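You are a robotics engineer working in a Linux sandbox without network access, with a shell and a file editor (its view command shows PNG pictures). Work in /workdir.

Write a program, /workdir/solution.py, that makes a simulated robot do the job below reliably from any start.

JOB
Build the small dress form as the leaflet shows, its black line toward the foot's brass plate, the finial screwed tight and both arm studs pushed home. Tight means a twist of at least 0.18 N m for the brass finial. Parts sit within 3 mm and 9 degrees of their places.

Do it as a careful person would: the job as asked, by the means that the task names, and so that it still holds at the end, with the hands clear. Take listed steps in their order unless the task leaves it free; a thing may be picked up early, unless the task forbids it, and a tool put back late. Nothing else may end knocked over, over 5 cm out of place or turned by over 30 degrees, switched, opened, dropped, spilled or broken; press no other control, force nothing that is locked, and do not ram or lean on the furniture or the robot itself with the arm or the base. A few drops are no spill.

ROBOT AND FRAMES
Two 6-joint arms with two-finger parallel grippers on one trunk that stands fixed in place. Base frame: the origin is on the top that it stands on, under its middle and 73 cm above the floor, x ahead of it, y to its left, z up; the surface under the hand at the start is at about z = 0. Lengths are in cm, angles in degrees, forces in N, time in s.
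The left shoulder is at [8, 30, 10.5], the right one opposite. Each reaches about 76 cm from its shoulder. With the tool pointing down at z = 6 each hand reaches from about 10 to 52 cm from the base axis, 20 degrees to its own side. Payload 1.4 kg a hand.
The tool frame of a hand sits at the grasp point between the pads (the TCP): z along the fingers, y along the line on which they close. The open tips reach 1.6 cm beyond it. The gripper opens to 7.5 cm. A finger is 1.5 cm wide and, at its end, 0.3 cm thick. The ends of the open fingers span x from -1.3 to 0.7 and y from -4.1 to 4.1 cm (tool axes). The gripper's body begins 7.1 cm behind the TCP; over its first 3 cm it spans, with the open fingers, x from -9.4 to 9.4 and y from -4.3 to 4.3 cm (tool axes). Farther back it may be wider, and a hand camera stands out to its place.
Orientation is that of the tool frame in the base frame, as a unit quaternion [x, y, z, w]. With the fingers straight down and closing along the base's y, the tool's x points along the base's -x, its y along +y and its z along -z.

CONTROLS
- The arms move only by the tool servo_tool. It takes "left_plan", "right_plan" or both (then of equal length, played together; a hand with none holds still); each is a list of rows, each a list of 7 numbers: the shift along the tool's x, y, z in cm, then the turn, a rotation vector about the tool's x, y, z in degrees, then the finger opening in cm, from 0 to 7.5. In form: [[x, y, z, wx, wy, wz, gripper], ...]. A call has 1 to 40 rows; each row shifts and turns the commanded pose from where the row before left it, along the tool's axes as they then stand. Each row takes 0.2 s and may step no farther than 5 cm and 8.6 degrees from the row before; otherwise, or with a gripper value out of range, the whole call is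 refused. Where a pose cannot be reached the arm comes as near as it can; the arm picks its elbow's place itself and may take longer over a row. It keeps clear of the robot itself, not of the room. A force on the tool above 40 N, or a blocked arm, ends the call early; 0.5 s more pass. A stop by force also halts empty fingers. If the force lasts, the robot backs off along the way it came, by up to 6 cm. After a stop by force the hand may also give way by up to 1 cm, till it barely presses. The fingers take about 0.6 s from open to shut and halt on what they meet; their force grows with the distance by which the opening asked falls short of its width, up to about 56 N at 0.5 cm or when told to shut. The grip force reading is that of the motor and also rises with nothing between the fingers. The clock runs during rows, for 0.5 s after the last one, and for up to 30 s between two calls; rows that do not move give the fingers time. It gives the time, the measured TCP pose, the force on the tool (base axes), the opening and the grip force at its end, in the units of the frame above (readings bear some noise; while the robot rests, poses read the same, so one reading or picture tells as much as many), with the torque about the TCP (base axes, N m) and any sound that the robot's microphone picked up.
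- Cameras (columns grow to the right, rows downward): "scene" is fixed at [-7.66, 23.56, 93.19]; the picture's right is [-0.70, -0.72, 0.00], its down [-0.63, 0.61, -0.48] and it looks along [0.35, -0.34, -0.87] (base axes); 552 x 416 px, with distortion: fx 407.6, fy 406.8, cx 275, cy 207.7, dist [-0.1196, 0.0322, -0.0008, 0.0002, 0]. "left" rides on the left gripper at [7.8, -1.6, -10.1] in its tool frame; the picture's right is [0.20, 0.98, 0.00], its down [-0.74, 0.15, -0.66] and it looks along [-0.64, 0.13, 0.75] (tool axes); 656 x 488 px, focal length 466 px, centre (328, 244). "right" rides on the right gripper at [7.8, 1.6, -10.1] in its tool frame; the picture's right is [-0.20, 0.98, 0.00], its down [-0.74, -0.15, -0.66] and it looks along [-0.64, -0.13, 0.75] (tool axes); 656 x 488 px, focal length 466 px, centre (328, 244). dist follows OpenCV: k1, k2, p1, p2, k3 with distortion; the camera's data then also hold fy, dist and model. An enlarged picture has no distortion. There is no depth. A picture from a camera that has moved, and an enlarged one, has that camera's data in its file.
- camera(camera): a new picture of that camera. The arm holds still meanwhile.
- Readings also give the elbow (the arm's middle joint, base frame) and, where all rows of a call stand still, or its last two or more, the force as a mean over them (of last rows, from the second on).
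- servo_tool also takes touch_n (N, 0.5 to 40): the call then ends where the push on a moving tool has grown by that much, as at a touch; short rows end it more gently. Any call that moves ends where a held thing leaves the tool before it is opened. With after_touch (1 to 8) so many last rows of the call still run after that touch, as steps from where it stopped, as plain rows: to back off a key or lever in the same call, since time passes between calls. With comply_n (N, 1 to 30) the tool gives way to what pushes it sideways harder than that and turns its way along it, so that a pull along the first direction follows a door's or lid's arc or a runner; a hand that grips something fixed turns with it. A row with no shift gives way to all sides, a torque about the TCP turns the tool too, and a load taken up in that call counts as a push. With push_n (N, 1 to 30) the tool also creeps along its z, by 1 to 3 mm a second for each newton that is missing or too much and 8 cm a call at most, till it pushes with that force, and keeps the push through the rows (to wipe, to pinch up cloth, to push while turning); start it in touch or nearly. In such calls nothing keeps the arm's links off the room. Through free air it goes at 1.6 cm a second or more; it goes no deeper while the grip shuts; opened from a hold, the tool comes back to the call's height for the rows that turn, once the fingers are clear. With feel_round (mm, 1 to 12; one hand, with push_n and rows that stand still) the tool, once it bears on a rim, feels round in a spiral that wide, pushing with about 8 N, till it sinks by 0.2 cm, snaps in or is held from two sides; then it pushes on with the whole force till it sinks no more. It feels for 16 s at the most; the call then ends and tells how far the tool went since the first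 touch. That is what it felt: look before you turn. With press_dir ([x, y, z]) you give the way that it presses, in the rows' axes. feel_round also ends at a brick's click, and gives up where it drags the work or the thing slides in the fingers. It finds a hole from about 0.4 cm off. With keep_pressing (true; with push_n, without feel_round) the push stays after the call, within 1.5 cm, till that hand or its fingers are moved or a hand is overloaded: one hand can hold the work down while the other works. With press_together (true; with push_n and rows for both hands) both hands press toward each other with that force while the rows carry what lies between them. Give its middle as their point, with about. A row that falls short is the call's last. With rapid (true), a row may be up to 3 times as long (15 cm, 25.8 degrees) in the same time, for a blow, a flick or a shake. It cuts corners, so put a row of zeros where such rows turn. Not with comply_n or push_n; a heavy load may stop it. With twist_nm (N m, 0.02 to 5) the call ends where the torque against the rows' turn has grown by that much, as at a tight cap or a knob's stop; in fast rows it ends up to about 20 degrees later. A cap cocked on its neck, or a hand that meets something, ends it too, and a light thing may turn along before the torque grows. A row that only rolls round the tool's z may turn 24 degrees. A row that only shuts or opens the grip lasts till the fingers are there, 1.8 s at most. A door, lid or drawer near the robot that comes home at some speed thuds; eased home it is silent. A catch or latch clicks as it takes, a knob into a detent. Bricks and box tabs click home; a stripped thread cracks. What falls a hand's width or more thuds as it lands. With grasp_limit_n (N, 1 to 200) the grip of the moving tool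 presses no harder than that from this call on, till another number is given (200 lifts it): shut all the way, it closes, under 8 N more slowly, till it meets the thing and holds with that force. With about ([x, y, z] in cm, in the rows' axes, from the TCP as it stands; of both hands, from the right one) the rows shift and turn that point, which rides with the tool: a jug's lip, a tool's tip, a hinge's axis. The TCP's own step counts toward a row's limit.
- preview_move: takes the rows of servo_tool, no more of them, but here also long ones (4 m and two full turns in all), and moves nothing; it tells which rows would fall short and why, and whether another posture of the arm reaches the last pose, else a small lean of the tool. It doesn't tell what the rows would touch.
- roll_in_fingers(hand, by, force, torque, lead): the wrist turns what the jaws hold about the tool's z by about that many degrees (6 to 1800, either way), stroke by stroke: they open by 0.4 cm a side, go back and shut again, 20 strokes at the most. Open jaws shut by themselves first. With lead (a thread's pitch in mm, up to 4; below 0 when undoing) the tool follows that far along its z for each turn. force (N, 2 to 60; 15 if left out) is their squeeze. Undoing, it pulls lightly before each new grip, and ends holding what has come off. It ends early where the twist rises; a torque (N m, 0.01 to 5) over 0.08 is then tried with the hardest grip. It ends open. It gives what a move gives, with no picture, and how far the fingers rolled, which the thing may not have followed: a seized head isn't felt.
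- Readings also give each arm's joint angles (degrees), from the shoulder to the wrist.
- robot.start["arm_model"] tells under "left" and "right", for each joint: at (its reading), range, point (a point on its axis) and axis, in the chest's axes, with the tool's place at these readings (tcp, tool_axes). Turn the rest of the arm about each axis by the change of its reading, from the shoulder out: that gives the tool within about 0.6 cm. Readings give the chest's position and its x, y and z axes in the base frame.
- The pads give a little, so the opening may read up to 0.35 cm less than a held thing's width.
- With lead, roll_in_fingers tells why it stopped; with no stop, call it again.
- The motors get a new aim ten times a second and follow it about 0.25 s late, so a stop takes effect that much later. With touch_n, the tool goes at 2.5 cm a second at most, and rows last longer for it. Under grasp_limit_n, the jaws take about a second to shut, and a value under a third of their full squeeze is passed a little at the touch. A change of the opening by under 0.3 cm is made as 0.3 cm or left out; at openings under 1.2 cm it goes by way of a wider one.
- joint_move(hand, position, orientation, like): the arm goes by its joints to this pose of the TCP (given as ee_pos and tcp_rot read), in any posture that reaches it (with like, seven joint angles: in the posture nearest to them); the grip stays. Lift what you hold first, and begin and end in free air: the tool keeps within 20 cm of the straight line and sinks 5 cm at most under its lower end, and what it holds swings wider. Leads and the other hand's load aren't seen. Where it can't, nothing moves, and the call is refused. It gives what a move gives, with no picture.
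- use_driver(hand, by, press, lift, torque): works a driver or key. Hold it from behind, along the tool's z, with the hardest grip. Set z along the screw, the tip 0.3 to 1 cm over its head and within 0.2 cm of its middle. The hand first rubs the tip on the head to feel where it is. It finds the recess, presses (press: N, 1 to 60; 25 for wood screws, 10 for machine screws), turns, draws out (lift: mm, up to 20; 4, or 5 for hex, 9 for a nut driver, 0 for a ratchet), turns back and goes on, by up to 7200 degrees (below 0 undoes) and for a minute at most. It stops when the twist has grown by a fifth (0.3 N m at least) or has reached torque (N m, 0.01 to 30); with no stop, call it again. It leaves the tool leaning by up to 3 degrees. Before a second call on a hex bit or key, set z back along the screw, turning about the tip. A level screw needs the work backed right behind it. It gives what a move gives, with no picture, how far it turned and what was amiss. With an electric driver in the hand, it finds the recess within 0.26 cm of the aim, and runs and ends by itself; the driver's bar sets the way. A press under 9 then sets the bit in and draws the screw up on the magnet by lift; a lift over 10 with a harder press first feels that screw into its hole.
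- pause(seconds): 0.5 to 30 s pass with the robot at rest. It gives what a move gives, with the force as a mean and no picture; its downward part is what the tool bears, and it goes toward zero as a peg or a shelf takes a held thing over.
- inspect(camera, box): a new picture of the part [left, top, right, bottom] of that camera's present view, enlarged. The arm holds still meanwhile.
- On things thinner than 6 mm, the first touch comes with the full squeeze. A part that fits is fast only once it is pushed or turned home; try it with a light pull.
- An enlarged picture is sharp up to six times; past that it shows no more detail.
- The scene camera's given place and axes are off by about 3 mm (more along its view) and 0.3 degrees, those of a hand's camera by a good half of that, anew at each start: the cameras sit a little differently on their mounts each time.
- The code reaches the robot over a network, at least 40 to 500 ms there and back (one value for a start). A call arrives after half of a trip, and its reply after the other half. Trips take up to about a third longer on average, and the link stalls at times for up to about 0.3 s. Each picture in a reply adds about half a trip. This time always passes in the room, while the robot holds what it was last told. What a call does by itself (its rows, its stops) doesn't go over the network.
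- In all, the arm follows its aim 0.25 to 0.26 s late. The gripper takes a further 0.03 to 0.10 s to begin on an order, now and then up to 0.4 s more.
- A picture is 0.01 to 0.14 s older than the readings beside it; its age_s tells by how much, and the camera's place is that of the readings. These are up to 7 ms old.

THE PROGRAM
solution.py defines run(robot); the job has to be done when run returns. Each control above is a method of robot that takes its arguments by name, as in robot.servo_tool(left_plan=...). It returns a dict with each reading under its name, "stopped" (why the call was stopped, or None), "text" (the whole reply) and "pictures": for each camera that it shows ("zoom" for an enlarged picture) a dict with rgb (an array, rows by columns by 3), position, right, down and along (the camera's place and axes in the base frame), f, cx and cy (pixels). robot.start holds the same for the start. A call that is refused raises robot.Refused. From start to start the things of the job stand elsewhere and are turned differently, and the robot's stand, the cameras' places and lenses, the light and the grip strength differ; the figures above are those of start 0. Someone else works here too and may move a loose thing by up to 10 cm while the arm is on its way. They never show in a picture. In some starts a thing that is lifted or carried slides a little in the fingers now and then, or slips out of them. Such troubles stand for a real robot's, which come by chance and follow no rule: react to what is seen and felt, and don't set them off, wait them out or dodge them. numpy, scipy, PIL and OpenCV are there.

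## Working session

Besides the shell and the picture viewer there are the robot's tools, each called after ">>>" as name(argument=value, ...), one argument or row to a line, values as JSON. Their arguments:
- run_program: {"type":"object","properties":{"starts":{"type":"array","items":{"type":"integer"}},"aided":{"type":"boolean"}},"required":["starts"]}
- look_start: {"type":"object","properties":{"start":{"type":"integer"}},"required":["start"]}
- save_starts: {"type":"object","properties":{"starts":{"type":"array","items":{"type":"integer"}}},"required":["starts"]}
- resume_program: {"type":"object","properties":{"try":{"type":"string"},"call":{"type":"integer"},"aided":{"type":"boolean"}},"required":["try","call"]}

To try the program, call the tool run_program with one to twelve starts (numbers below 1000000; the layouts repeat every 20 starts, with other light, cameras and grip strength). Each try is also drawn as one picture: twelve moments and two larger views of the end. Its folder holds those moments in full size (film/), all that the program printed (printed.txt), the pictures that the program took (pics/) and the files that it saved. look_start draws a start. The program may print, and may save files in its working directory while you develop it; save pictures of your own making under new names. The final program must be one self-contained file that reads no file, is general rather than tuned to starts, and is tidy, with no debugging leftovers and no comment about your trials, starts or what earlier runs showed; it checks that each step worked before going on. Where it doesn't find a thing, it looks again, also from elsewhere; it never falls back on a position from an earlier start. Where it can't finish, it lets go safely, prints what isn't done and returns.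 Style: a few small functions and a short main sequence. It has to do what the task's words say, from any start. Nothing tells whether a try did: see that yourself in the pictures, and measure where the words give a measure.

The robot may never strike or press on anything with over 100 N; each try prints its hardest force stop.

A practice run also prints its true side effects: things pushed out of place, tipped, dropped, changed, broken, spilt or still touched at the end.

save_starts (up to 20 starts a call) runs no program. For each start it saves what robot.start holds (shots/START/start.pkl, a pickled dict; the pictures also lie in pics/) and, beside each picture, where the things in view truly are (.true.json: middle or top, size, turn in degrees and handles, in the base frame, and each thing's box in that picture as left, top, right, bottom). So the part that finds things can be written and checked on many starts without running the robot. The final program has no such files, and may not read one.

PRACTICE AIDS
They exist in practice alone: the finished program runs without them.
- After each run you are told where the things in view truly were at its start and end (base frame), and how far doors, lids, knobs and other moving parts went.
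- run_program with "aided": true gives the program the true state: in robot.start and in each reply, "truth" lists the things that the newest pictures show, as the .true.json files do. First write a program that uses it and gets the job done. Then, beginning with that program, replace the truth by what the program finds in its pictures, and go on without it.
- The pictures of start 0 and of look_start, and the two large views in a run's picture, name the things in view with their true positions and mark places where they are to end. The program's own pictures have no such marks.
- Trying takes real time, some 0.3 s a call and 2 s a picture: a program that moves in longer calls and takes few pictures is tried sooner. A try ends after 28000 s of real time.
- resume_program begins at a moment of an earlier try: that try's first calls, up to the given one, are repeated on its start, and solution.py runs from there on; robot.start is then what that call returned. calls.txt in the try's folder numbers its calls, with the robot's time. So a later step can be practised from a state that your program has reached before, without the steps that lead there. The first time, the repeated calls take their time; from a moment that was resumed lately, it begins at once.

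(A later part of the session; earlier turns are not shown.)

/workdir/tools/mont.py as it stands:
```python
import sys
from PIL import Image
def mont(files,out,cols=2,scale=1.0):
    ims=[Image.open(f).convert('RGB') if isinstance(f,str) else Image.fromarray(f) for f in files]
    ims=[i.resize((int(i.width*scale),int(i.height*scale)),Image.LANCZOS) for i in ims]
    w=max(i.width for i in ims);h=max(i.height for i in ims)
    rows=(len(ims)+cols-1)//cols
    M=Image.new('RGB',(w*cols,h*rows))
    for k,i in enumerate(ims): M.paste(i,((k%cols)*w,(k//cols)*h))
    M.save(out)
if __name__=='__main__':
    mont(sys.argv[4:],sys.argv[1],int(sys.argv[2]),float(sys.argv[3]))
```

```bash
cd /workdir && sed -n 822,1200p runs/063_start210/log.txt | cut -c1-150 | grep -v "settle\|^seen" | awk 'NR<130'; cat src/stud.py | sed -n 95,332p
```

```text
  blob [54.8 26.8] 4.37 [('shoulder', 0, 0.2), ('foot', 0, 0.0), ('holder', 0, 0.0)]
  blob [60.8 18.4] 2.07 [('hem plate', 0, 0.0), ('hip', 0, 0.0), ('waist', 0, 0.0)]
  blob [63.2 15.6] 1.49 [('stud 2', 66, 0.16), ('stud 2', 90, 0.12), ('hem plate', 0, 0.0)]
  blob [36.4 -2.4] 1.00 [('stud 2', 89, 0.75), ('stud 2', 65, 0.48), ('waist', 0, 0.0)]
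  blob [45.6 -2.4] 0.71 [('stud 2', 179, 0.28), ('stem', 0, 0.0), ('neck', 0, 0.0)]
  blob [44. -4.] 0.71 [('stem', 0, 0.0), ('neck', 0, 0.0), ('neck plate', 0, 0.0)]
  blob [42.4 -5.6] 0.71 [('stem', 0, 0.0), ('neck', 0, 0.0), ('neck plate', 0, 0.0)]
  blob [40.8 -7.2] 0.71 [('stem', 0, 0.0), ('neck', 0, 0.0), ('neck plate', 0, 0.0)]
  blob [35.6 -2.4] 0.62 [('stud 2', 89, 0.75), ('stud 2', 65, 0.48), ('stem', 0, 0.0)]
found again stud 2 [37.61 -1.02  1.04] 90.00
vantage right stud 2 4.72 [  38.64   25.16   73.27   77.81   -7.5  -104.46]
look over 255 stud 2 [0.43 0.75 0.  ] 
move stud 2 right 1.00 1.79 1.92 [18.62 -9.11]
locate 256 stud 2 0.85 1.00 [ 0.15 -0.1  -0.08] [ 0.02 -0.04  0.66]
locate 257 stud 2 0.83 0.72 [ 0.01  0.   -0.03] [ 0.    0.03 -1.08]
at [0.04 0.1  0.03] [-0.11  0.18 -0.42] [-0.18  0.66 -0.69 -0.5  -0.44 -0.55]
shut stud 2 1.95
hold 258 stud 2 0.90 0.59 1.95 [-0.02 -0.02  0.04] [-0.03  0.01 -0.01]
locate 259 stud 2 0.80 1.00 [ 0.09 -0.03  0.13] [ 0.08  0.15 -2.73]
locate 260 stud 2 0.78 1.00 [ 0.16 -0.21  0.23] [0.01 0.03 0.95]
locate 261 stud 2 0.82 1.00 [ 0.13 -0.14 -0.03] [ 0.06 -0.05 -2.93]
at [-0.    0.14 -0.08] [ 0.04 -0.1   0.02] [ 0.45  0.47  0.89 -0.64  0.49  0.66]
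shut stud 2 1.95
hold 262 stud 2 0.85 0.69 1.95 [ 0.   -0.01  0.08] [-0.13  0.19 -0.4 ]
CK took stud 2 2298 3562.80
NO vantage right foot inf None
NO vantage right foot inf None
NO vantage right foot inf None
NO vantage right foot inf None
vantage right foot 6.07 [ 78.67 -56.7  138.4   20.5    8.74 102.09]
  tri 263 stud 2 0.82 0.67 [-0.1  -0.12 -0.11  0.55  0.34 -0.32]
  tri 264 stud 2 0.60 0.62 [0.03 0.1  0.15 0.67 0.55 0.99]
  tri 265 stud 2 0.53 0.72 [ 0.22  0.21 -0.1   0.83  0.63  0.59]
  tri 266 column 0.67 0.19 [ 0.33  0.01 -0.26 -0.17  0.49  0.05]
  tri 267 column 0.60 0.37 [ 0.33  0.23 -0.23  0.74  0.29 -0.03]
  tri 268 hole 0.51 1.00 [ 1.13  0.99 -0.55  0.15  0.09  0.03]
hole [ 0.19 -0.23  0.  ] None
caught [0.17 0.2 ] None
  tri 269 stud 2 0.70 0.41 [ 1.15 -0.84 -0.36  0.07 -0.06  0.49]
  tri 270 stud 2 0.00 0.00 [-0.28  1.3   1.22  0.    0.    0.  ]
  tri 271 column 0.62 0.19 [ 0.45 -0.5  -0.18 -0.48  0.4   1.15]
miss [ 0.1  -0.56]
caught [-0.01 -0.06] None
  tri 272 stud 2 0.70 0.42 [ 0.57 -0.51 -0.13  0.05 -0.02  0.37]
  tri 273 stud 2 0.00 0.11 [ 1.83  1.35  1.53  0.    0.   -0.  ]
  tri 274 column 0.64 0.19 [ 0.02 -0.84 -0.05  3.02  1.03  0.55]
miss [ 0.29 -0.47]
caught [-0.1  -0.21] None
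  tri 275 stud 2 0.71 0.44 [ 0.48 -0.42 -0.12  0.24  0.06  0.25]
  tri 276 stud 2 0.00 0.00 [1.06 4.06 2.64 0.   0.   0.  ]
  tri 277 column 0.66 0.20 [-0.23 -0.45 -0.13  2.01 -0.21  1.1 ]
miss [ 0.34 -0.5 ]
caught [-0.14 -0.32] None
swung stud 2 18 True 0.72 [0.51]
  tri 278 stud 2 0.69 0.69 [-0.14 -0.35  0.4  -0.63 -0.34 -0.85]
  tri 279 stud 2 0.78 0.48 [-1.1   0.94  0.36  0.63  0.78  0.97]
  tri 280 stud 2 0.44 1.00 [ 0.02  0.04 -0.    0.7   0.8   0.36]
  tri 281 column 0.31 0.20 [ 0.26 -1.88  0.85  0.05  1.26  0.22]
  tri 282 column 0.38 0.48 [0.42 1.69 0.02 1.12 1.44 0.24]
  tri 283 hole 0.46 0.81 [ 0.43 -0.31 -0.77 -0.12 -0.06 -0.18]
vantage right foot 5.78 [ 37.72  25.13  74.49  66.75 -32.22 -83.5 ]
locate 284 foot 0.17 0.78 [0.08 2.47 0.14] [-0.06 -0.06 17.42]
TROUBLE 4 2369 3699.10 the foot is not where it was < fit_stud start_stud follow_foot locate
hold 285 stud 2 0.66 0.68 1.95 [-0.63  0.63  0.15] [-0.18 -0.14  0.04]
locate 286 stud 2 0.69 1.00 [-0.23  1.12  0.05] [-0.06 -0.03  6.87]
  blob [56.  23.6] 4.53 [('shoulder', 0, 0.27), ('foot', 0, 0.0), ('holder', 0, 0.0)]
  blob [26.8 20. ] 1.81 [('hip', 0, 0.24), ('hem plate', 0, 0.23), ('waist', 0, 0.0)]
  blob [63.2 15.6] 1.49 [('hem plate', 0, 0.0), ('hip', 0, 0.0), ('waist', 0, 0.0)]
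  blob [16.  31.6] 1.14 [('hem plate', 0, 0.09), ('hip', 0, 0.0), ('waist', 0, 0.0)]
  blob [43.2 -4.8] 0.71 [('stem', 0, 0.0), ('neck', 0, 0.0), ('neck plate', 0, 0.0)]
  blob [41.6 -6.4] 0.71 [('stem', 0, 0.0), ('neck', 0, 0.0), ('neck plate', 0, 0.0)]
  blob [63.2 16. ] 1.76 [('neck plate', 0, 0.19), ('hem plate', 0, 0.0), ('hip', 0, 0.0)]
  blob [54.8  7.6] 1.69 [('hem plate', 0, 0.0), ('hip', 0, 0.0), ('waist', 0, 0.0)]
hand search left 51 8 ['foot']
  blob [28.8 18.8] 3.39 [('shoulder', 0, 0.11), ('foot', 0, 0.0), ('holder', 0, 0.0)]
  blob [58.4 11.2] 1.79 [('rib', 0, 0.28), ('neck plate', 0, 0.17), ('hem plate', 0, 0.0)]
hand search left 43 2 ['foot']
  blob [53.2 62.4] 8.39 [('foot', 0, 0.0)]
  blob [40.  37.6] 6.56 [('foot', 0, 0.0), ('holder', 0, 0.0)]
  blob [28.8 16. ] 6.08 [('foot', 0, 0.47), ('holder', 0, 0.0)]
hand search right 41 31 ['foot']
  blob [31.6 48. ] 7.31 [('foot', 0, 0.0), ('holder', 0, 0.0)]
  blob [30.  15.2] 5.30 [('foot', 1, 0.53), ('holder', 0, 0.0)]
hand search right 10 7 []
found again foot [29.23 16.2   0.  ] 0.00
vantage right stud 2 4.38 [ 75.45  15.15 104.99  16.28   3.42  59.86]
look over 287 stud 2 [0.47 0.53 0.  ] 
locate 288 stud 2 0.80 1.00 [-0.34 -0.67  0.23] [-0.03 -0.02  1.35]
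locate 289 stud 2 0.83 1.00 [-0.07  0.04 -0.11] [-0.01  0.    0.04]
at [-0.06  0.05 -0.35] [-0.25  0.43 -0.61] [-1.76  1.74  2.65 -2.98  3.02  0.5 ]
shut stud 2 1.95
hold 290 stud 2 0.51 0.87 1.95 [-0.21 -0.38 -0.01] [-0.29 -0.11 -0.08]
CK took stud 2 2453 3857.40
vantage right foot 5.77 [ 46.14  14.03 101.76  31.51 -29.54 -95.89]
locate 291 foot 0.41 0.83 [ 0.06 -0.08  0.24] [ 0.22  0.6  11.75]
vantage right foot 3.03 [ 47.91  10.95  69.44  60.88 -37.88  37.91]
swung stud 2 -3 True 0.57 [0.55]
  tri 292 stud 2 0.48 0.86 [-0.13 -0.02  0.22  0.03 -0.01 -0.22]
  tri 293 stud 2 0.68 0.76 [ 1.18 -0.27  0.24 -0.24 -0.46 -1.97]
  tri 294 stud 2 0.61 0.55 [-0.11 -0.26  0.14  0.19  0.42 -1.18]
  tri 295 column 0.41 0.35 [ 0.53 -0.4  -0.35 -0.69  0.2   0.32]
  tri 296 column 0.53 0.55 [-0.61 -0.08 -0.1   0.54  2.34 -0.59]
  tri 297 hole 0.95 1.00 [ 1.34 -0.33 -0.05 -0.08 -0.17 -0.07]
hole [ 0.05 -0.14 -0.25] None
caught [-0.48 -0.39] None
caught [-0.13 -0.06] None
swung stud 2 -30 False 0.81 [0.47]
  tri 298 stud 2 0.82 0.53 [ 0.98 -0.07  0.39  0.38  0.37 -0.58]
  tri 299 stud 2 0.47 0.12 [ 0.32 -0.17 -0.01  0.07  0.29  0.18]
  tri 300 stud 2 0.61 0.14 [ 0.08 -0.08  0.01  0.38  1.02 -0.24]
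  tri 301 column 0.48 0.21 [ 1.27 -0.36 -0.03  1.   -0.09 -0.81]
  tri 302 column 0.47 0.42 [ 0.98 -0.18  0.27  1.34  3.5  -0.04]
miss [-0.61 -0.59]
TROUBLE 5 2492 3934.50 the left arm cannot reach along that line < fit_stud start_stud work_in go course
swung stud 2 18 False 0.69 [0.46]
hold 303 stud 2 0.46 0.82 1.92 [-0.57  0.16  0.22] [ 0.09  0.23 -0.12]
locate 304 stud 2 0.82 1.00 [ 0.56  0.29 -0.04] [ 0.11  0.17 -6.9 ]
vantage left stud 2 4.35 [ 12.1  -26.5  132.35  60.01   1.17 -50.66]
look over 305 stud 2 [0.18 0.53 0.  ] 
locate 306 stud 2 0.82 1.00 [-0.15  0.02 -0.05] [0.02 0.03 0.4 ]
locate 307 stud 2 0.87 1.00 [-0.03  0.03 -0.05] [-0.03 -0.03 -0.84]
at [-0.01 -0.46 -0.38] [ 0.66 -0.09 -1.93] [-1.46  2.17  2.28 -3.09  0.22  0.39]
shut stud 2 1.92
swung stud 2 24 False 0.66 [0.41]
hold 308 stud 2 0.66 0.72 1.92 [ 0.09 -0.09 -0.02] [-0.01 -0.11  0.03]
CK took stud 2 2554 4024.00
vantage right foot 5.80 [ 77.9    4.67 127.8   -2.83  27.91 108.19]
locate 309 foot 0.56 0.83 [ 0.53  0.6  -0.04] [ 0.36  0.55 -9.46]
vantage right foot 3.00 [ 54.37  12.17  64.84  61.88 -25.09  51.81]
def follow_foot(cell, watcher):
    """Take note of how the foot has turned or slid; returns its heading."""
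    before = cell.places["foot"]
    if watcher:
        locate(watcher, "foot")
    after = cell.places["foot"]
    middle = (after if gap(before, after)[0] > 1 else before)[:3, 3]
    put(cell.places, company(cell.places, "foot"), upright(middle, heading_of(after)))
    return heading_of(after)


def tighten_finial(cell):
    """Screw the finial down until the twist is well above what is asked, or so high that the whole foot turns."""
    arm, grasps = go_to_finial(cell)
    axis = cell.places["finial"]
    foot_heading = partial(follow_foot, cell, watch_foot([arm.other], axis @ grasps[::3]))
    heading, gains, tight = foot_heading(), [0, 0], False
    for _ in range(700 // len(grasps)):
        axis = sweep_back(arm, axis, grasps)
        n = len(gains)  #dev
        for gain in screw_in(cell, arm, axis, grasps):
            gains.append(gain)
            steady = np.mean(gains[-3:])
            tight = steady > TIGHT or gain > TIGHT + 0.09 or steady > 0.15 and wrap(foot_heading() - heading) < -5
            if tight:
                break
        dev_log("stroke", axis[:3, 3], np.array(gains[n:]), cell.twists[-1][1], arm.width, truly(cell, "foot") if RAW and (tight or gain > 0.1) else "", quiet=True)  #dev
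        arm.go((nudge(arm.aim, axis[:3, 3], np.array([0, 0, 0, 0, 0, 4.0 * tight])), 0, 3))
        arm.jaws(5.5)
        if tight:
            foot_heading()
            cell.places["finial"] = cell.places["foot"] @ up(SEATS["finial"])
            return arm.go((backed(arm.aim, 3), 0, 4))
    raise Trouble("the finial does not come tight")


# ---------------------------------------------------------------- the arm studs

STUD_LEAN = 12
SPINS = np.arange(-60, 61, 10)
# Ways to work a stud in: down, aside and lean.
WIGGLE = [(0, 0, (0, -6)), (0, 0, (5, -2)), (0, 0, (-5, -2)), (-0.4, 0, (0, -2)), (0, 0.5, (0, -2)),
          (0, -0.5, (0, -2)), (0, 0, (0, -2))]
PRESSERS = np.array([pose([0, 0, PIN + 0.25 + abs(slant) / 100], rot(2, roll) @ rot(1, 180 - slant)) @ pose([-0.1, 0, -1.55])
                     for roll in range(0, 360, 6) for slant in range(-24, 25, 4)])


def stud_holes(cell):
    """Each stud's hole; the first is on the left arm's side."""
    return dict(zip(STUDS[::-1], sorted(cell.places["shoulder"] @ STUD_HOLES, key=lambda hole: -hole[1, 3])))


def spin_costs(arm, hole, grasp):
    """How awkward it is to start a stud with a grasp, for each turn of the hand about the hole's axis."""
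    leaning = hole @ pose([(0, 0, -1.6), (0, 0, -1), (0, 0, 3), (-2.5, 0, 3)], rot(1, [-6, STUD_LEAN, 0, 0]))
    tools = leaning @ (pose(rotation=rot(2, SPINS)) @ grasp)[:, None]
    return 2 * strain(arm, tools, 3.5, ("shoulder", "bust", "neck", *STUDS)) + np.abs(SPINS) / 200


def starting_grips(cell, hole):
    return [grip for arm in cell.arms for tilt in (56, 45, 32)
            for grip in stud_grips(arm, 0, tilt, spin_costs(arm, hole, stud_grasp(0, tilt)).min())]


def bare_hole(views, hole, least=0.8):
    """Where the views that face a stud hole show it; None if they show no hole."""
    views = [view for view in views if unit(view.eye - hole[:3, 3]) @ hole[:3, 2] > 0.4]
    with suppress(Lost):
        return pose((triangulate(views, {"hole": hole}, hole[:3, 3], least, (*SEATS, *STUDS)) @ hole)[:3, 3], hole[:3, :3])


def sight_hole(arm, hole):
    """Look past the stud in the hand at its hole."""
    tool = hole @ up(2.5) @ inv(arm.hold)
    arm.go((pose(2.5 * (tool @ arm.mount)[:3, 1]) @ tool, 0, 6))
    views = both_views(arm, side_on=True)
    with suppress(Lost):
        hole = pose((triangulate(views, stack(arm.places), hole[:3, 3]) @ hole)[:3, 3], hole[:3, :3])
    seen = bare_hole(views[:1], hole, 0.68)
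    return hole if seen is None else seen


def stud_leg(arm, mouth, height, down=0.0, side=0.0, lean=(0, -2), push=0.0, rows=4):
    return mouth @ pose([down, side, height], turn([*lean, 0])) @ inv(arm.hold), -push * mouth[:3, 2], rows


def work_in(arm, mouth, hole):
    """Wiggle a stud into the hole under its tip. Returns whether it is in: then it keeps the hand from going up or down."""
    leg = partial(stud_leg, arm, mouth)
    for _ in range(4):
        arm.go(*[leg(-1.8, *way, 3) for way in WIGGLE])
        heights = []
        for down in (1, -1):
            arm.go(leg(-1.3, down, push=1.5, rows=7))
            heights.append((arm.tool @ arm.hold - mouth)[2, 3])
        arm.go(leg(-1.3, push=1.5))
        dev_log("caught", np.array(heights), true_studs(arm), quiet=True)  #dev
        if np.ptp(heights) > 0.22 or not -1.2 < np.mean(heights) < 0.45:
            return False
        if np.mean(heights) > -0.2:
            miss = (inv(line_up(arm, hole)) @ arm.tool @ arm.hold)[:2, 3]
            dev_log("miss", miss, quiet=True)  #dev
            if np.hypot(*miss) < 0.5:
                return True
        else:
            holds = swing(np.arange(-20, 21)) @ arm.hold
            lifts = (arm.tool @ (holds - arm.hold))[:, 2, 3]
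            arm.hold = holds[np.abs(lifts + np.mean(heights)).argmin()]
    return False


def start_stud(cell, name):
    """Get a stud far enough into its hole to stay: lean it, slide it down over the hole and work it in."""
    arm, leaning = fetch(cell, name, starting_grips(cell, stud_holes(cell)[name])), (0, STUD_LEAN)
    for asides in ((0, 0), (0, 0.2), (-0.2, 0), (0.4, -0.4)):
        follow_foot(cell, watch_foot([arm.other], [arm.tool]))
        hole = stud_holes(cell)[name]
        costs, leg = spin_costs(arm, hole, inv(arm.hold)), partial(stud_leg, arm, hole)
        if costs.min() == np.inf:
            raise Trouble(f"{name} is held the wrong way for its hole")
        arm.hold = arm.hold @ pose(rotation=rot(2, -SPINS[costs.argmin()]))
        rest(arm.other)
        arm.travel(leg(3, -2)[0])
        vantage([arm.other], *watching(arm, hole, [leg(3, -2)[0], leg(-1.8)[0], leg(1, lean=leaning)[0]]))
        for aside in asides:
            hold, mouth = arm.hold, sight_hole(arm, hole) @ pose([0, aside, 0])
            if gap(hold, arm.hold)[1] > 10:
                break
            arm.settle(*[stud_leg(arm, mouth, height, -0.5, 0, leaning)[0] for height in (1.5, 0.6)])
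            dev_log("hole", (inv(hole) @ mouth)[:3, 3], true_studs(cell), quiet=True)  #dev
            mouth = mouth @ up(-(inv(hole) @ mouth)[2, 3])
            leg = partial(stud_leg, arm, mouth)
            arm.go(leg(-1, -0.5, 0, leaning, 1, 7), leg(-1.1, 0.8, 0, leaning, 1.5, 9),
                   leg(-1.3, 0.4, 0, (3, 6), 1.5), leg(-1.5, 0.1, 0, (-3, 0), 2))
            if work_in(arm, mouth, hole):
                arm.go(*[leg(-1.8, *way, 3) for way in WIGGLE], leg(-1.3, -0.1, push=0.5))
                arm.go((arm.tool, 0, 3))
                let_go(arm, 3.5, hole @ up(-0.4))
                return arm.go((pose(3.5 * hole[:3, 2]) @ arm.aim, 0, 6))
            arm.go(leg(2, rows=6))
        arm.go((pose(3 * hole[:3, 2]) @ arm.aim, 0, 4))
    raise Trouble(f"{name} does not go into its hole")


def best_presser(arm, hole):
    """The grip in line with a hole under which the arm's joints bend least when it presses."""
    tools = hole @ up(np.array([-2.6, 3.6])) @ PRESSERS[:, None]
    q, reach = arm.joints(tools)
    good = np.flatnonzero(reach.min(1) > 6)
    moved = forward(arm.hand, q[good, :1] + 0.01 * np.eye(7, 6, -1)) @ [0, 0, 1.6, 1]
    levers = (moved[:, 1:] - moved[:, :1]) @ hole[:, 2] / np.radians(0.01)
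    costs = (levers**2 / arm.GAINS).sum(1) / 10 + (1 - reach[good].min(1) / 15).clip(0)
    for k in np.argsort(costs)[:10]:
        if strain(arm, tools[good[k], None], 3.6, ("shoulder", "bust", *STUDS))[0] < np.inf:
            return Grip(arm, PRESSERS[good[k]], 3.6, costs[k])
    return Grip(arm, None, 0, np.inf)


def sight_stud(arm, name, stud, hole):
    """Where a stud sits in its hole, or with no name where one would sit if it were sunk flush."""
    view, face = arm.look(), stud @ up(PIN + 0.25)
    bare = bare_hole([view], hole if name else face)
    if bare is None and name:
        moved = triangulate([view], {name: stud}, face[:3, 3], 0, SEATS)
        return pose((moved @ face - face)[:3, 3]) @ stud
    if name:
        arm.places[name] = settled(name, hole @ up(4))
        raise Lost(name)
    return stud if bare is None else bare @ up(-PIN - 0.25)


def face_hole(arm, hole, name):
    """Bring a hand before the stud in a hole, or shut before the bare hole; returns its poses at the touch and at the end."""
    home, grip = hole @ up(-PIN if name else -PIN - 0.25), best_presser(arm, hole)
    if grip.grasp is None:
        raise OutOfReach(f"the {arm.hand} hand cannot press on the form's side")
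    stud = arm.places.get(name, home)
    arm.jaws(grip.opening if name else 0)
    arm.travel(hole @ up(3.6) @ grip.grasp)
    for distance in (3, 2):
        arm.go((stud @ up(distance) @ grip.grasp, 0, 4))
        stud = sight_stud(arm, name, stud, hole)
    arm.settle(stud @ up(1.7) @ grip.grasp, stud @ up(0 if name else 0.6) @ grip.grasp)
    return stud @ grip.grasp, stud @ up((inv(stud) @ home)[2, 3]) @ grip.grasp


def press_studs(cell, force):
    """Squeeze the form between both hands, which pushes the studs in it home."""
    holes = list(stud_holes(cell).values())
    names = [name if name in company(cell.places, "foot") else None for name in stud_holes(cell)]
    rest(cell.right)
    hands = [(arm, hole[:3, 2], *face_hole(arm, hole, name)) for arm, hole, name in zip(cell.arms, holes, names)]
    for arm in cell.arms:
        arm.jaws(0)
    for step, share in enumerate((*np.linspace(0, 1, 11), *np.linspace(0.87, 0, 8))):
        for arm, outward, touch, home in hands[::(-1)**step]:
            arm.go((between(touch, home, [min(step / 6, 1)])[0], -force * share * outward, 3))
        dev_log("press", share, [((arm.tool - home)[:3, 3] @ holes[0][:3, :3], round(arm.reply[arm.hand + "_contact_force"] @ outward)) for arm, outward, touch, home in hands], quiet=True)  #dev
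    for arm, name in zip(cell.arms, names):
        if name:
            arm.jaws(3.6)
    for arm, outward, _, home in hands:
        arm.go((pose(5 * outward) @ home, 0, 6))


def crown(places):
    """The dark and the brass part on top of the form."""
    return {name: places[name] for name in ("neck plate", "finial")}


def stands_out(cell, name):
    """How far a stud is from home, as seen from the form's front or back."""
    home = stud_holes(cell)[name] @ up(-PIN)
    arm = vantage(cell.arms, "foot", home[:3, 3] + [0, 0, 2], lambda sights: 9 * np.abs(sights @ home[:3, 2] + 0.1))
    if not arm:
        raise Trouble(f"no place to look at {name} from")
    view = arm.look()
    tie(view, crown(cell.places))
    spread = (*(0.08 + 0.8 * np.abs(home[:3, 2])), 2, 2, 2)
    found = fit([view], MESHES[name], [home @ up(0.4)], 1.2, spread, (name,))
    dev_fit(view, name, found)  #dev
    dev_log("stands out", NF[0], name, found.score, (inv(home) @ found.pose)[:3, 3], true_studs(cell), quiet=True)  #dev
    if found.score < 0.35:
        raise Trouble(f"cannot see how far {name} is in")
    return (inv(home) @ found.pose)[2, 3]


def fit_stud(cell, name):
    if name not in company(cell.places, "foot"):
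        start_stud(cell, name)
    for force, near in ((29, 0.16), (34, 0.2), (37, 0.28)):
        follow_foot(cell, watch_foot(cell.arms))
        press_studs(cell, force)
        left = stands_out(cell, name)
        cell.places[name] = stud_holes(cell)[name] @ up(np.clip(left, 0, 1.2) - PIN)
        if left < near:
            return
    raise Trouble(f"{name} does not go home")
```

```bash
cd /workdir && d=runs/063_start210; python3 tools/mont.py v/a.png 4 0.6 $d/f263.jpg $d/f265.jpg $d/f266.jpg $d/f268.jpg $d/f269.jpg $d/f271.jpg $d/f275.jpg $d/f277.jpg $d/f278.jpg $d/f281.jpg $d/f282.jpg $d/f284.jpg
```

```text
(no output)
```

View /workdir/v/a.png

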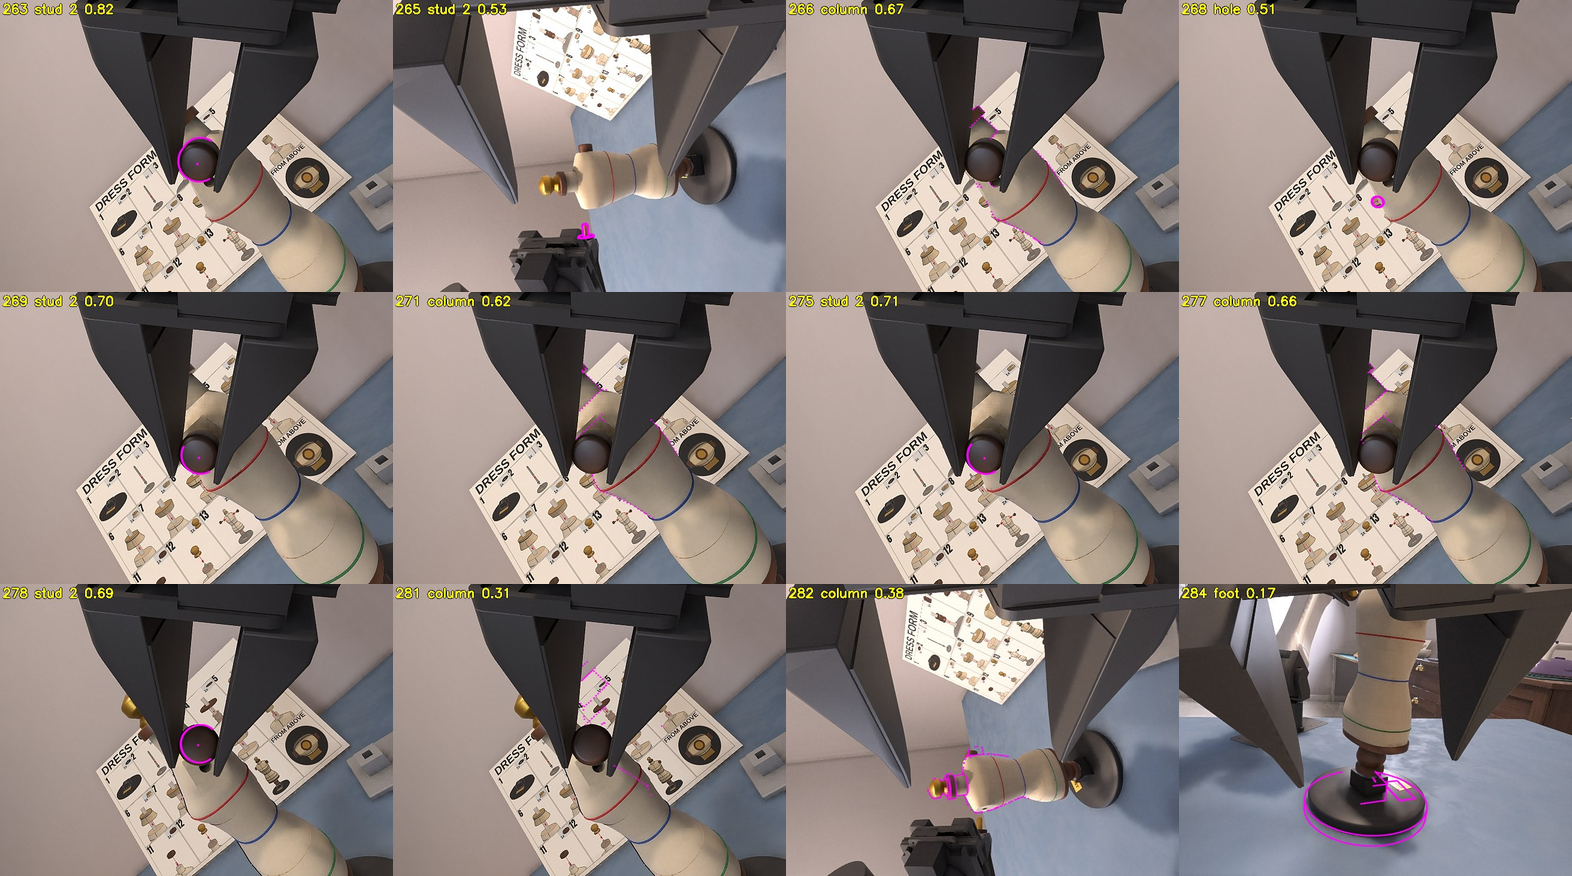

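```bash
cd /workdir && d=runs/063_start213; grep -n "^site" $d/log.txt; awk '/^CK 14/,/TROUBLE 9/' $d/log.txt | cut -c1-190 | grep -v "settle\|^seen\|blob" | head -70; sed -n 1898,1935p $d/calls.txt | tr '\n' ';'; python3 tools/mont.py v/a.png 3 0.75 $d/t7scene.png $d/t7left.png $d/t7right.png $d/t8scene.png $d/t8left.png $d/t8right.png
```

```text
45:site 5.69 [26.  2.] -96.00
CK 14 1826 2334.60
locate 215 holder 0.62 0.93 [-1.89  0.37  0.07] [ 0.45  0.86 -2.95]
locate 216 holder 0.68 0.98 [ 0.1   0.02 -0.02] [0.46 0.93 0.82]
at [-0.01 -0.08 -0.12] [ 0.42 -0.06 -0.06] [ 0.56 -0.7   0.87 -0.75 -0.61  1.1 ]
shut stud 1 2.00
vantage left holder 4.64 [-80.19   5.98 101.72  29.34 -12.59 -89.83]
locate 217 holder 0.62 0.96 [ 0.03 -0.23 -0.08] [-0.62  0.49 -0.88]
locate 218 holder 0.63 0.97 [ 0.06 -0.21 -0.08] [-0.8   0.39 -1.07]
drawn stud 1 left 0.78 moved 0.13
locate 219 holder 0.63 0.99 [0.01 0.01 0.02] [-0.52  0.36  0.13]
drawn stud 1 left 2.34 moved 0.13
locate 220 holder 0.64 1.00 [0.01 0.04 0.01] [-0.42  0.33  0.01]
drawn stud 1 left 3.52 moved 0.09
hold 221 stud 1 0.86 0.70 2.00 [-0.03 -0.2   0.15] [ 0.49 -0.02 -0.32]
CK took stud 1 1864 2387.10
vantage left foot 2.90 [-24.16 -26.84 153.72  16.95  41.31 -34.94]
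locate 222 foot 0.71 0.81 [ 0.23  0.11 -0.17] [-0.23  0.65  0.15]
vantage left foot 6.76 [-14.56 -52.28 108.1   76.06  48.38 -65.58]
  tri 223 stud 1 0.90 0.59 [ 0.1   0.09  0.04  0.71 -0.09 -0.34]
  tri 224 stud 1 0.67 0.97 [-0.05  0.21 -0.54  1.12 -0.2  -0.96]
  tri 225 stud 1 0.71 0.89 [ 0.21 -0.22 -0.19  1.25 -0.19 -1.32]
  tri 226 column 0.69 0.20 [ 0.27 -0.02  0.25 -0.06  1.18 -0.85]
  tri 227 column 0.64 0.52 [ 0.38 -0.25  0.04 -0.43  0.75 -1.94]
  tri 228 hole 0.40 0.74 [ 0.25 -0.65 -0.88  0.09 -0.02  0.02]
hole [-0.23  0.22  0.05] None
caught [0.06 0.16] None
swung stud 1 -24 False 0.88 [0.71]
  tri 229 stud 1 0.55 0.49 [ 0.43  0.64 -0.33 -0.3  -0.04 -0.17]
  tri 230 stud 1 0.51 0.40 [-0.1   0.31 -0.54 -0.11 -0.1   0.09]
  tri 231 stud 1 0.55 0.48 [ 0.26 -0.21 -0.26 -0.81 -0.06 -0.55]
  tri 232 column 0.70 0.18 [ 0.38  0.7   0.42 -1.58  0.58 -1.1 ]
  tri 233 column 0.66 0.45 [ 0.73  0.35  0.17 -2.22  1.14 -0.76]
miss [-0.36 -0.55]
PREVIEW right hand would fall short: row 5 (row 5: the arm would meet the other arm; short by 0.3 cm and 4.0 degrees; no clear posture rea
TROUBLE 7 1901 2448.80 the right arm cannot go that way < fit_stud start_stud work_in go play
swung stud 1 18 False 0.84 [0.65]
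hold 234 stud 1 0.86 0.62 1.96 [ 0.38  0.81 -0.15] [ 0.55 -0.08 -0.24]
   ! right 2472.70 ['the right forearm leant on something, up to 7 N']
   ! right 2476.40 ['the right forearm leant on something, up to 5 N']
locate 235 stud 1 0.25 1.00 [-2.41  1.14 -0.09] [-0.03 -0.   -9.43]
TROUBLE 8 1928 2481.80 the stud 1 is not where it was < recover put_aside set_down locate
   ! right 2493.00 ['heard: thud, thud']
hand search left 36 17 ['stud 1']
hand search left 19 11 ['stud 1']
hand search right 8 6 ['stud 1']
hand search right 2 2 ['stud 1']
hand search left 69 41 ['stud 1']
hand search left 90 14 ['stud 1']
hand search left 76 7 ['stud 1']
hand search right 69 5 ['stud 1']
hand search right 64 6 ['stud 1']
hand search left 58 6 ['stud 1']
hand search left 52 6 ['stud 1']
hand search right 46 7 ['stud 1']
hand search right 39 4 ['stud 1']
hand search left 35 2 ['stud 1']
hand search left 33 10 ['stud 1']
hand search right 23 2 ['stud 1']
hand search right 21 2 ['stud 1']
hand search left 19 4 ['stud 1']
hand search left 15 2 ['stud 1']
hand search right 13 6 ['stud 1']
hand search right 7 3 ['stud 1']
hand search left 4 4 ['stud 1']
TROUBLE 9 2059 3051.30 cannot find the stud 1 < recover find_again
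1898 2448.8 s servo_tool;1899 2448.9 s camera;1900 2449.1 s camera;1901 2451.2 s preview_move;1902 2452.0 s joint_move;1903 2452.2 s camera;1904 2452.5 s camera;1905 2452.9 s camera;1906 2454.1 s joint_move;1907 2454.2 s preview_move;1908 2455.0 s servo_tool;1909 2455.9 s joint_move;1910 2456.1 s preview_move;1911 2457.9 s servo_tool;1912 2458.0 s camera;1913 2459.0 s preview_move;1914 2463.8 s servo_tool;1915 2464.0 s preview_move;1916 2472.7 s servo_tool;1917 2472.8 s preview_move;1918 2474.2 s servo_tool;1919 2474.4 s preview_move;1920 2476.4 s servo_tool;1921 2476.6 s preview_move;1922 2477.6 s servo_tool;1923 2477.8 s preview_move;1924 2478.8 s servo_tool;1925 2479.0 s preview_move;1926 2480.0 s servo_tool;1927 2480.2 s preview_move;1928 2481.8 s servo_tool;1929 2481.9 s camera;1930 2482.3 s camera;1931 2482.7 s camera;1932 2483.1 s camera;1933 2484.2 s joint_move;1934 2485.1 s joint_move;1935 2485.3 s preview_move;
```

View /workdir/v/a.png

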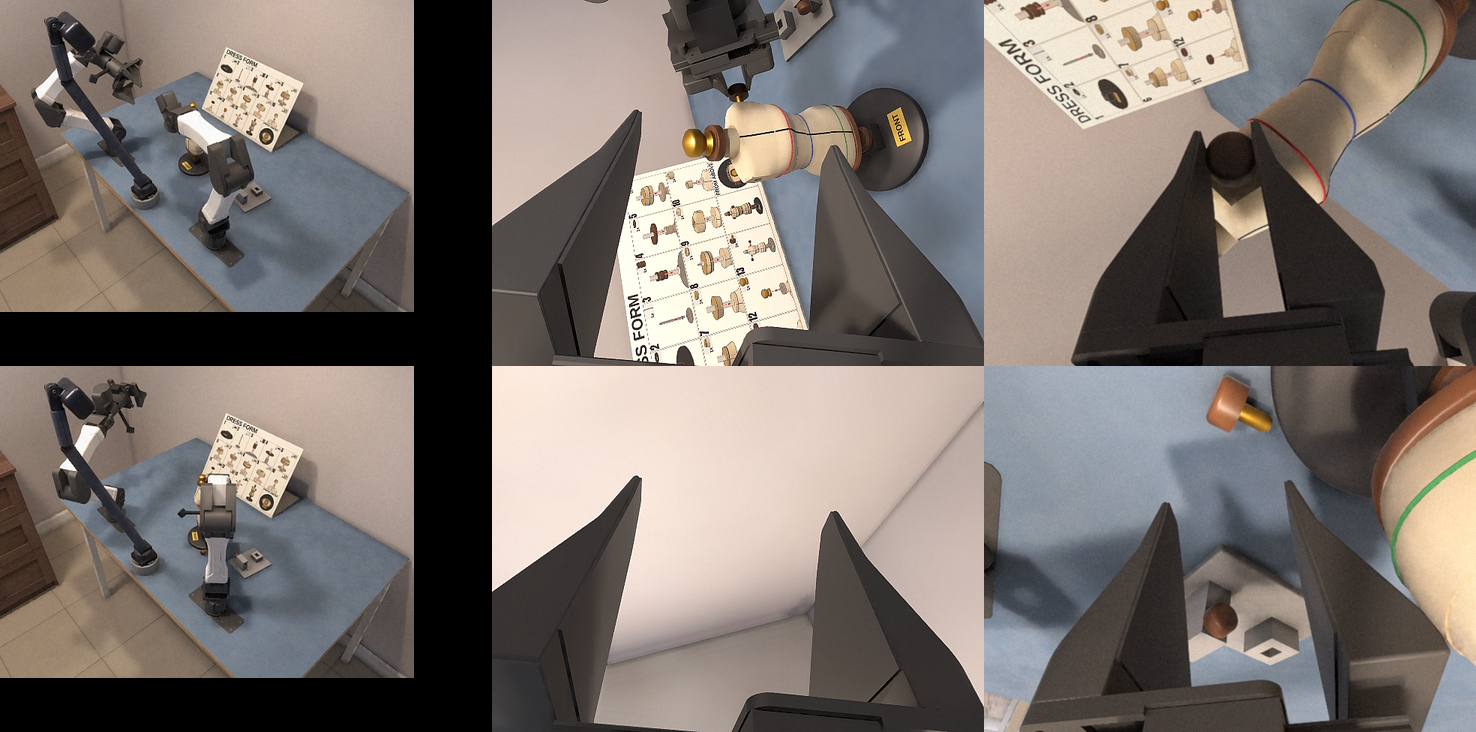

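```bash
cd /workdir && for d in runs/05[134]_start* runs/063_start*; do echo -n "$(basename $d): "; grep -E "^(caught|miss|hole|swung stud|CK took stud|CK 1[56]|TROUBLE.*fit_stud|stands out)" $d/log.txt | sed -E 's/ None$//; s/\(\[\(.*//; s/^hole.*/H/; s/^caught \[ *([^]]*)\].*/c[\1]/; s/^miss /m/; s/^swung stud . (-?[0-9]+) (.).*/sw\1\2/; s/^CK took stud (.).*/|T\1/; s/^CK 1.*/OK/; s/^TROUBLE.*/TR/; s/^stands out.*\[.* (-?[0-9.]+) *\].*/so\1/' | tr -s ' ' | tr '\n' ' ' | cut -c1-420; echo; done
```

```text
051_start54: missing [] |T1 H c[0.11 0.21] m[0.06 0.5 ] c[-0.14 -0.09] m[ 0.85 -0.03] c[-0.02 -0.01] m[ 0.06 -0.04] so-0.05 OK |T2 H c[0.01 0.07] m[-0.02 -0.07] so-0.04 OK 

051_start58: missing [] |T1 H c[-0.03 0.28] H c[0.27 0.34] m[ 0.04 -0.04] so-0.02 OK |T2 H c[0.07 0.14] sw12[ m[ 0.63 -0.29] c[-0.19 -0.19] m[ 0.25 -0.1 ] so-0.11 OK 

051_start63: missing [] |T1 H c[-0.83 -0.76] c[-0.37 -0.27] c[-0. 0.06] m[ 0.2 -0.04] so-0.05 OK |T2 H c[-0.22 -0.16] sw-6[ m[ 0.11 -0.04] so0.51 so-0.11 OK 

051_start71: missing ['shoulder'] |T1 H c[-0.06 -0.04] m[ 0.06 -0.02] so0.64 so-0.12 OK |T2 H c[-0.43 -0.36] c[-0.07 0.01] m[ 0.24 -0.3 ] so0.75 so0.19 OK 

051_start75: missing [] |T1 H c[0.2 0.25] m[0.12 0.07] so-0.03 OK |T2 H c[-0.33 -0.3 ] c[-0.08 -0.02] m[ 0.25 -0.29] so0.01 OK 

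051_start76: missing ['neck plate'] |T1 H c[-0.18 -0.12] m[0.43 0.15] so0.1 OK |T2 H c[-0.21 -0.16] m[ 0.18 -0.18] so0.21 so-0.06 OK 

051_start77: missing [] |T1 H c[-0.59 -0.54] c[-0.03 0.03] m[0.17 0.03] so0.01 OK |T2 H c[0.21 0.77] H c[0.21 0.8 ] H c[0.08 0.15] m[ 0. -0.08] so-0.02 OK 

051_start81: missing ['hem plate'] 

051_start84: missing [] |T1 H c[-0.57 -0.48] c[-0.18 -0.09] m[ 0.38 -0.05] so0.61 so0.27 so0.12 OK |T2 H c[0.07 0.18] m[-0.22 0.2 ] so-0.06 OK 

051_start85: missing [] |T1 H c[-0.36 -0.3 ] c[-0.06 0. ] m[0.71 0.35] c[-0.31 -0.25] c[-0.1 -0.02] m[0.24 0.09] so-0.04 OK TR |T2 H c[0.13 0.2 ] sw24[ m[ 0.81 -0.98] c[-0.11 -0.07] m[ 0.25 -0.24] so-0.03 OK 

051_start88: missing ['finial'] 

051_start90: missing [] |T1 H c[0.02 0.08] m[0.06 0.07] so-0.02 OK |T2 H c[0.03 0.13] m[ 0.01 -0.1 ] so0.07 OK 

053_start160: missing ['finial'] |T1 H c[0.03 0.12] m[-0. -0.02] so-0.06 OK |T2 H c[-0.21 -0.15] m[ 0.14 -0.2 ] so0.65 so0.05 OK 

053_start162: missing [] |T1 H c[-0.12 -0.03] m[0.25 0.21] so0.06 OK |T2 H c[0.17 0.23] m[-0.18 0.01] so-0.02 OK 

053_start163: missing [] |T1 H c[-0.23 -0.19] c[-0.09 -0.08] m[0.16 0.02] so-0.01 OK |T2 H c[-0.19 -0.12] sw-6[ m[ 0.02 -0.07] so0.01 OK 

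053_start166: missing [] 

053_start167: missing [] |T1 H c[-0.13 -0.11] m[0.37 0.02] so-0.08 OK |T2 H c[0.25 0.26] m[ 0.2 -0.1] so-0. OK 

053_start168: missing [] |T1 H c[0.04 0.09] m[0.03 0.08] so-0.03 OK |T2 H c[0.17 0.25] m[-0.22 -0.1 ] so-0.01 OK 

053_start169: missing [] |T1 H c[0.09 0.2 ] m[-0.02 0.01] so-0.06 OK |T2 H c[0.16 0.24] m[-0.08 -0. ] so-0.01 OK 

053_start170: missing ['holder'] |T1 H c[0.12 0.19] m[-0.05 -0.11] so-0.02 OK TR |T2 H c[0.17 0.19] sw18[ m[ 0.42 -0.33] c[0.19 0.16] m[-0.75 -0.36] c[0.16 0.07] m[-0.63 -0.36] c[0.22 0.16] m[0.32 0.01] so-0.05 OK 

053_start172: missing [] |T1 sw6[ H c[-0.28 0.2 ] H c[1.07 1.15] H c[1.41 1.33] H c[0.96 0.86] H c[0.58 0.43] H c[0.23 0.6 ] H c[0.05 1.21] H c[0.1 1.76] TR |T1 sw24[ H c[0.73 0.59] H c[0.88 0.62] H c[0.6 0.43] H c[0.76 0.56] H c[1.06 0.81] H c[1.01 0.86] H c[0.92 0.8 ] H c[0.91 0.79] TR 

053_start173: missing [] |T1 H c[-0.39 -0.32] c[-0.07 0.01] m[ 0.14 -0.08] so-0.01 OK |T2 TR |T2 H c[0.14 0.17] m[ 0.04 -0.12] so-0.05 OK 

053_start174: missing [] |T1 H c[-0.15 -0.12] m[0.36 0.38] c[-0.14 -0.09] m[0.38 0.38] c[-0.12 -0.06] m[0.23 0.12] so-0.01 OK |T2 H c[0.2 0.29] m[ 0.24 -0.05] so0.02 OK 

053_start179: missing [] |T1 H c[-0.02 0.05] m[ 0.05 -0.06] so-0.08 OK |T2 H c[-0.83 0.91] H c[-0.07 -0.16] m[ 0.28 -0.22] so0.01 OK 

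054_start181: missing ['hem plate'] |T1 H c[-0.04 0.04] m[0.29 0.04] so0.09 OK |T2 sw3T H c[0.11 0.15] m[ 0.01 -0.17] so-0.03 OK 

054_start184: missing ['neck plate'] |T1 sw3T H c[-0.02 0.09] m[0.23 0.15] so-0.09 OK |T2 H c[0.2 0.23] m[-0.14 -0.07] so0.03 OK 

054_start185: missing [] 

054_start186: missing ['holder', 'finial'] |T1 sw3T H c[-0.71 -0.68] c[-0.37 -0.34] c[-0.09 -0.04] m[0.3 0.27] so-0.05 OK |T2 sw3T H c[-0.38 -0.34] c[-0.06 -0.01] sw-12F m[-0.07 -0.25] so0.04 OK 

054_start187: missing ['hem plate', 'waist'] |T1 H c[-0.16 -0.11] sw6F m[0.52 0.18] c[-0.06 -0.03] m[ 0.11 -0.02] so0.06 OK |T2 H c[0.08 0.16] m[-0.12 -0.13] so-0.01 OK 

054_start190: missing ['foot', 'rib', 'shoulder', 'stem', 'neck'] |T1 H c[0.11 0.14] m[-0.1 -0.08] so0.02 OK |T2 H c[0.29 0.17] sw30F m[ 0.94 -0.36] c[0.2 0.16] m[-0.14 -0.25] so0.17 TR TR |T2 H c[0.28 0.92] H c[0.22 0.26] m[-0.34 0.15] so0.11 OK 

054_start191: missing [] 

054_start192: missing ['bust'] |T1 H c[-0.04 0.02] m[0.02 0.05] so-0.06 OK |T2 H c[0.03 0.08] sw12F m[ 0.73 -0.42] c[-0.35 -0.33] c[-0.06 -0.01] m[-0.08 -0.29] so0.32 so-0.08 OK 

054_start195: missing [] |T1 H c[-0.2 -0.17] m[0.41 0.14] so0.03 OK |T2 H c[-0.06 -0.01] m[ 0.19 -0.09] so0.67 so0.01 OK 

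054_start196: missing ['neck plate'] |T1 sw3T H c[0.07 0.14] m[ 0. -0.04] so-0.02 OK |T2 H c[0.09 0.14] m[ 0.02 -0.04] so-0.06 OK 

054_start197: missing [] |T1 H c[-0.18 -0.14] sw12F m[ 0.94 -0.05] c[-0.55 -0.24] sw-6T H c[-0.17 -0.14] sw-12F m[-0.1 -0.02] so0.06 OK |T2 H c[0.12 0.18] sw12F m[ 0.5 -0.24] c[-0.18 -0.14] m[ 0.3 -0.28] so0.81 so0.03 OK 

054_start198: missing [] |T1 H c[0. 0.17] m[-0.09 0.03] so0.03 OK |T2 H c[0.23 0.28] m[ 0.12 -0.14] so-0.04 OK 

063_start200: missing ['finial'] |T1 sw3T H c[0.63 0.62] sw-6T H c[0.21 0.23] m[-0.18 0.06] so0.08 OK |T2 sw3T H c[0.11 0.1 ] m[-0.17 -0.09] so-0.05 OK 

063_start201: missing [] |T1 H c[-0.58 -0.52] c[-0.13 -0.08] sw-6F m[0.24 0.1 ] so0.01 OK |T2 H c[0.12 0.08] m[-0.09 -0.25] TR so-0.03 OK 

063_start203: missing ['finial'] |T1 H c[-0.56 -0.52] c[-0.11 -0.07] m[0.55 0.08] c[-0.01 0.05] m[ 0.06 -0.1 ] so-0.05 OK sw12F |T2 sw-12T H c[-0.47 -0.41] c[-0.03 0.03] m[ 0.17 -0.22] so-0.06 OK 

063_start205: missing ['holder', 'waist', 'stem'] |T1 H c[-0.19 -0.11] m[0.24 0.01] so0.13 OK |T2 sw3T H c[-0.1 -0.04] m[ 0.23 -0.27] so-0.04 OK 

063_start208: missing [] |T1 H c[0. 0.07] m[ 0.02 -0.14] so0.03 OK |T2 sw3T H c[0.1 0.17] m[-0.34 -0.41] c[0.12 0.13] m[-0.21 -0.24] so0.01 OK 

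063_start210: missing ['rib', 'shoulder', 'stem', 'neck'] |T1 H c[0.05 0.13] m[-0.16 -0.15] so-0.06 OK TR TR TR |T2 H c[0.17 0.2 ] m[ 0.1 -0.56] c[-0.01 -0.06] m[ 0.29 -0.47] c[-0.1 -0.21] m[ 0.34 -0.5 ] c[-0.14 -0.32] sw18T TR |T2 sw-3T H c[-0.48 -0.39] c[-0.13 -0.06] sw-30F m[-0.61 -0.59] TR sw18F sw24F |T2 sw-24T TR |T2 H c[-0.39 0.91] H c[-0.41 0.93] H c[-0.36 1.01] H c[-0.47 0.77] H c[-0.3 1.08] H c[-0.54 1.04] sw3T H c[-0.36

063_start211: missing ['hem plate'] |T1 H c[-0.48 1.14] sw-39T TR |T1 sw3T H c[-0.53 -0.54] c[-0.26 -0.21] c[-0.01 0.04] m[ 0.14 -0.12] so0.18 so0.15 OK sw12F |T2 sw-21T H c[-0.56 -0.49] c[-0.26 -0.21] c[-0.07 0.05] m[ 0.31 -0.2 ] so-0.08 OK 

063_start213: missing [] |T1 H c[0.06 0.16] sw-24F m[-0.36 -0.55] TR sw18F 

063_start214: missing [] |T1 H c[-0.18 -0.13] sw-6F m[ 0. -0.02] so-0.02 OK |T2 sw3T H c[0.12 0.18] m[ 0.03 -0.09] so-0.05 OK 

063_start216: missing [] |T1 H c[-0.22 -0.17] sw-6F m[ 0.12 -0.1 ] so-0.04 OK |T2 H c[0.13 0.18] m[-0.16 -0.07] so-0.1 OK 

063_start219: missing [] 
```

```bash
cd /workdir && d=runs/063_start219; awk '/^CK 02/,/TROUBLE 1/' $d/log.txt | cut -c1-170 | head -70; ls $d/f*.jpg | tail -12 | tr '\n' ' '; sed -n 225,240p $d/calls.txt | tr '\n' ';'
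```

```text
CK 02 177 292.00
locate 7 holder 0.57 0.64 [ 0.04 -0.41  0.25] [-0.29  0.34  0.16]
   settle 0.47 0.50
   settle 0.17 0.34
   settle 0.07 0.28
at [-0.03  0.02 -0.06] [-0.01 -0.22  0.18] [-0.26  0.26  0.27 -0.18 -0.35 -0.38]
shut column 0.95
vantage right holder 4.37 [-19.92 -36.06 146.74  41.42 -36.65 -60.53]
locate 8 holder 0.57 0.84 [ 0.11  0.58 -0.26] [0.07 0.61 0.21]
locate 9 holder 0.56 0.83 [ 0.01 -0.48  0.01] [-0.08  0.69 -1.51]
drawn column right 1.27 moved 0.01
locate 10 holder 0.57 0.84 [ 0.02  0.15 -0.02] [0.06 0.61 0.37]
drawn column right 2.53 moved -0.00
locate 11 holder 0.55 0.84 [-0.02 -0.02  0.06] [ 0.16  0.26 -0.01]
drawn column right 3.85 moved 0.06
hold 12 column 0.48 0.32 0.95 [ 0.21 -0.25 -0.04] [-0.18 -0.29 -0.35]
CK took column 216 335.70
vantage right foot 4.18 [ 56.19 -52.36 138.53  47.65  -4.78  71.84]
join left column
  tri 13 column 0.60 0.32 [ 0.04 -0.05  0.06 -0.15  0.17 -0.04]
  tri 14 column 0.44 0.35 [-0.2   0.71 -0.32 -0.03 -0.52 -0.56]
  tri 15 column 0.49 0.31 [ 0.24  0.14 -0.18  0.05 -0.69 -0.52]
  tri 16 foot 0.00 0.00 [0. 0. 0. 0. 0. 0.]
  tri 17 foot 0.66 0.95 [ 0.22 -0.23 -0.33 -0.57  1.19 -0.26]
  tri 18 foot 0.71 0.49 [ 0.02 -0.    0.01 -0.22  0.75 -0.07]
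   settle 1.70 3.06
   settle 0.20 0.35
   ! left 365.60 ['stopped in row 1 (left hand): the held thing left the tool; the commanded pose is now the measured one']
TROUBLE 1 238 366.40 left arm: stopped in row 1 (left hand): the held thing left the tool; the commanded pose is now the measured one < set_column join mate settle play
runs/063_start219/f008.jpg runs/063_start219/f009.jpg runs/063_start219/f010.jpg runs/063_start219/f011.jpg runs/063_start219/f012.jpg runs/063_start219/f013.jpg runs/063_start219/f014.jpg runs/063_start219/f015.jpg runs/063_start219/f016.jpg runs/063_start219/f017.jpg runs/063_start219/f018.jpg runs/063_start219/f019.jpg 225 346.7 s preview_move;226 351.5 s servo_tool;227 351.5 s preview_move;228 353.1 s servo_tool;229 353.1 s camera;230 353.5 s camera;231 359.5 s preview_move;232 360.7 s servo_tool;233 360.7 s preview_move;234 362.9 s servo_tool;235 362.9 s preview_move;236 365.1 s servo_tool;237 365.2 s preview_move;238 365.6 s servo_tool;239 366.4 s joint_move;240 366.4 s camera;
```

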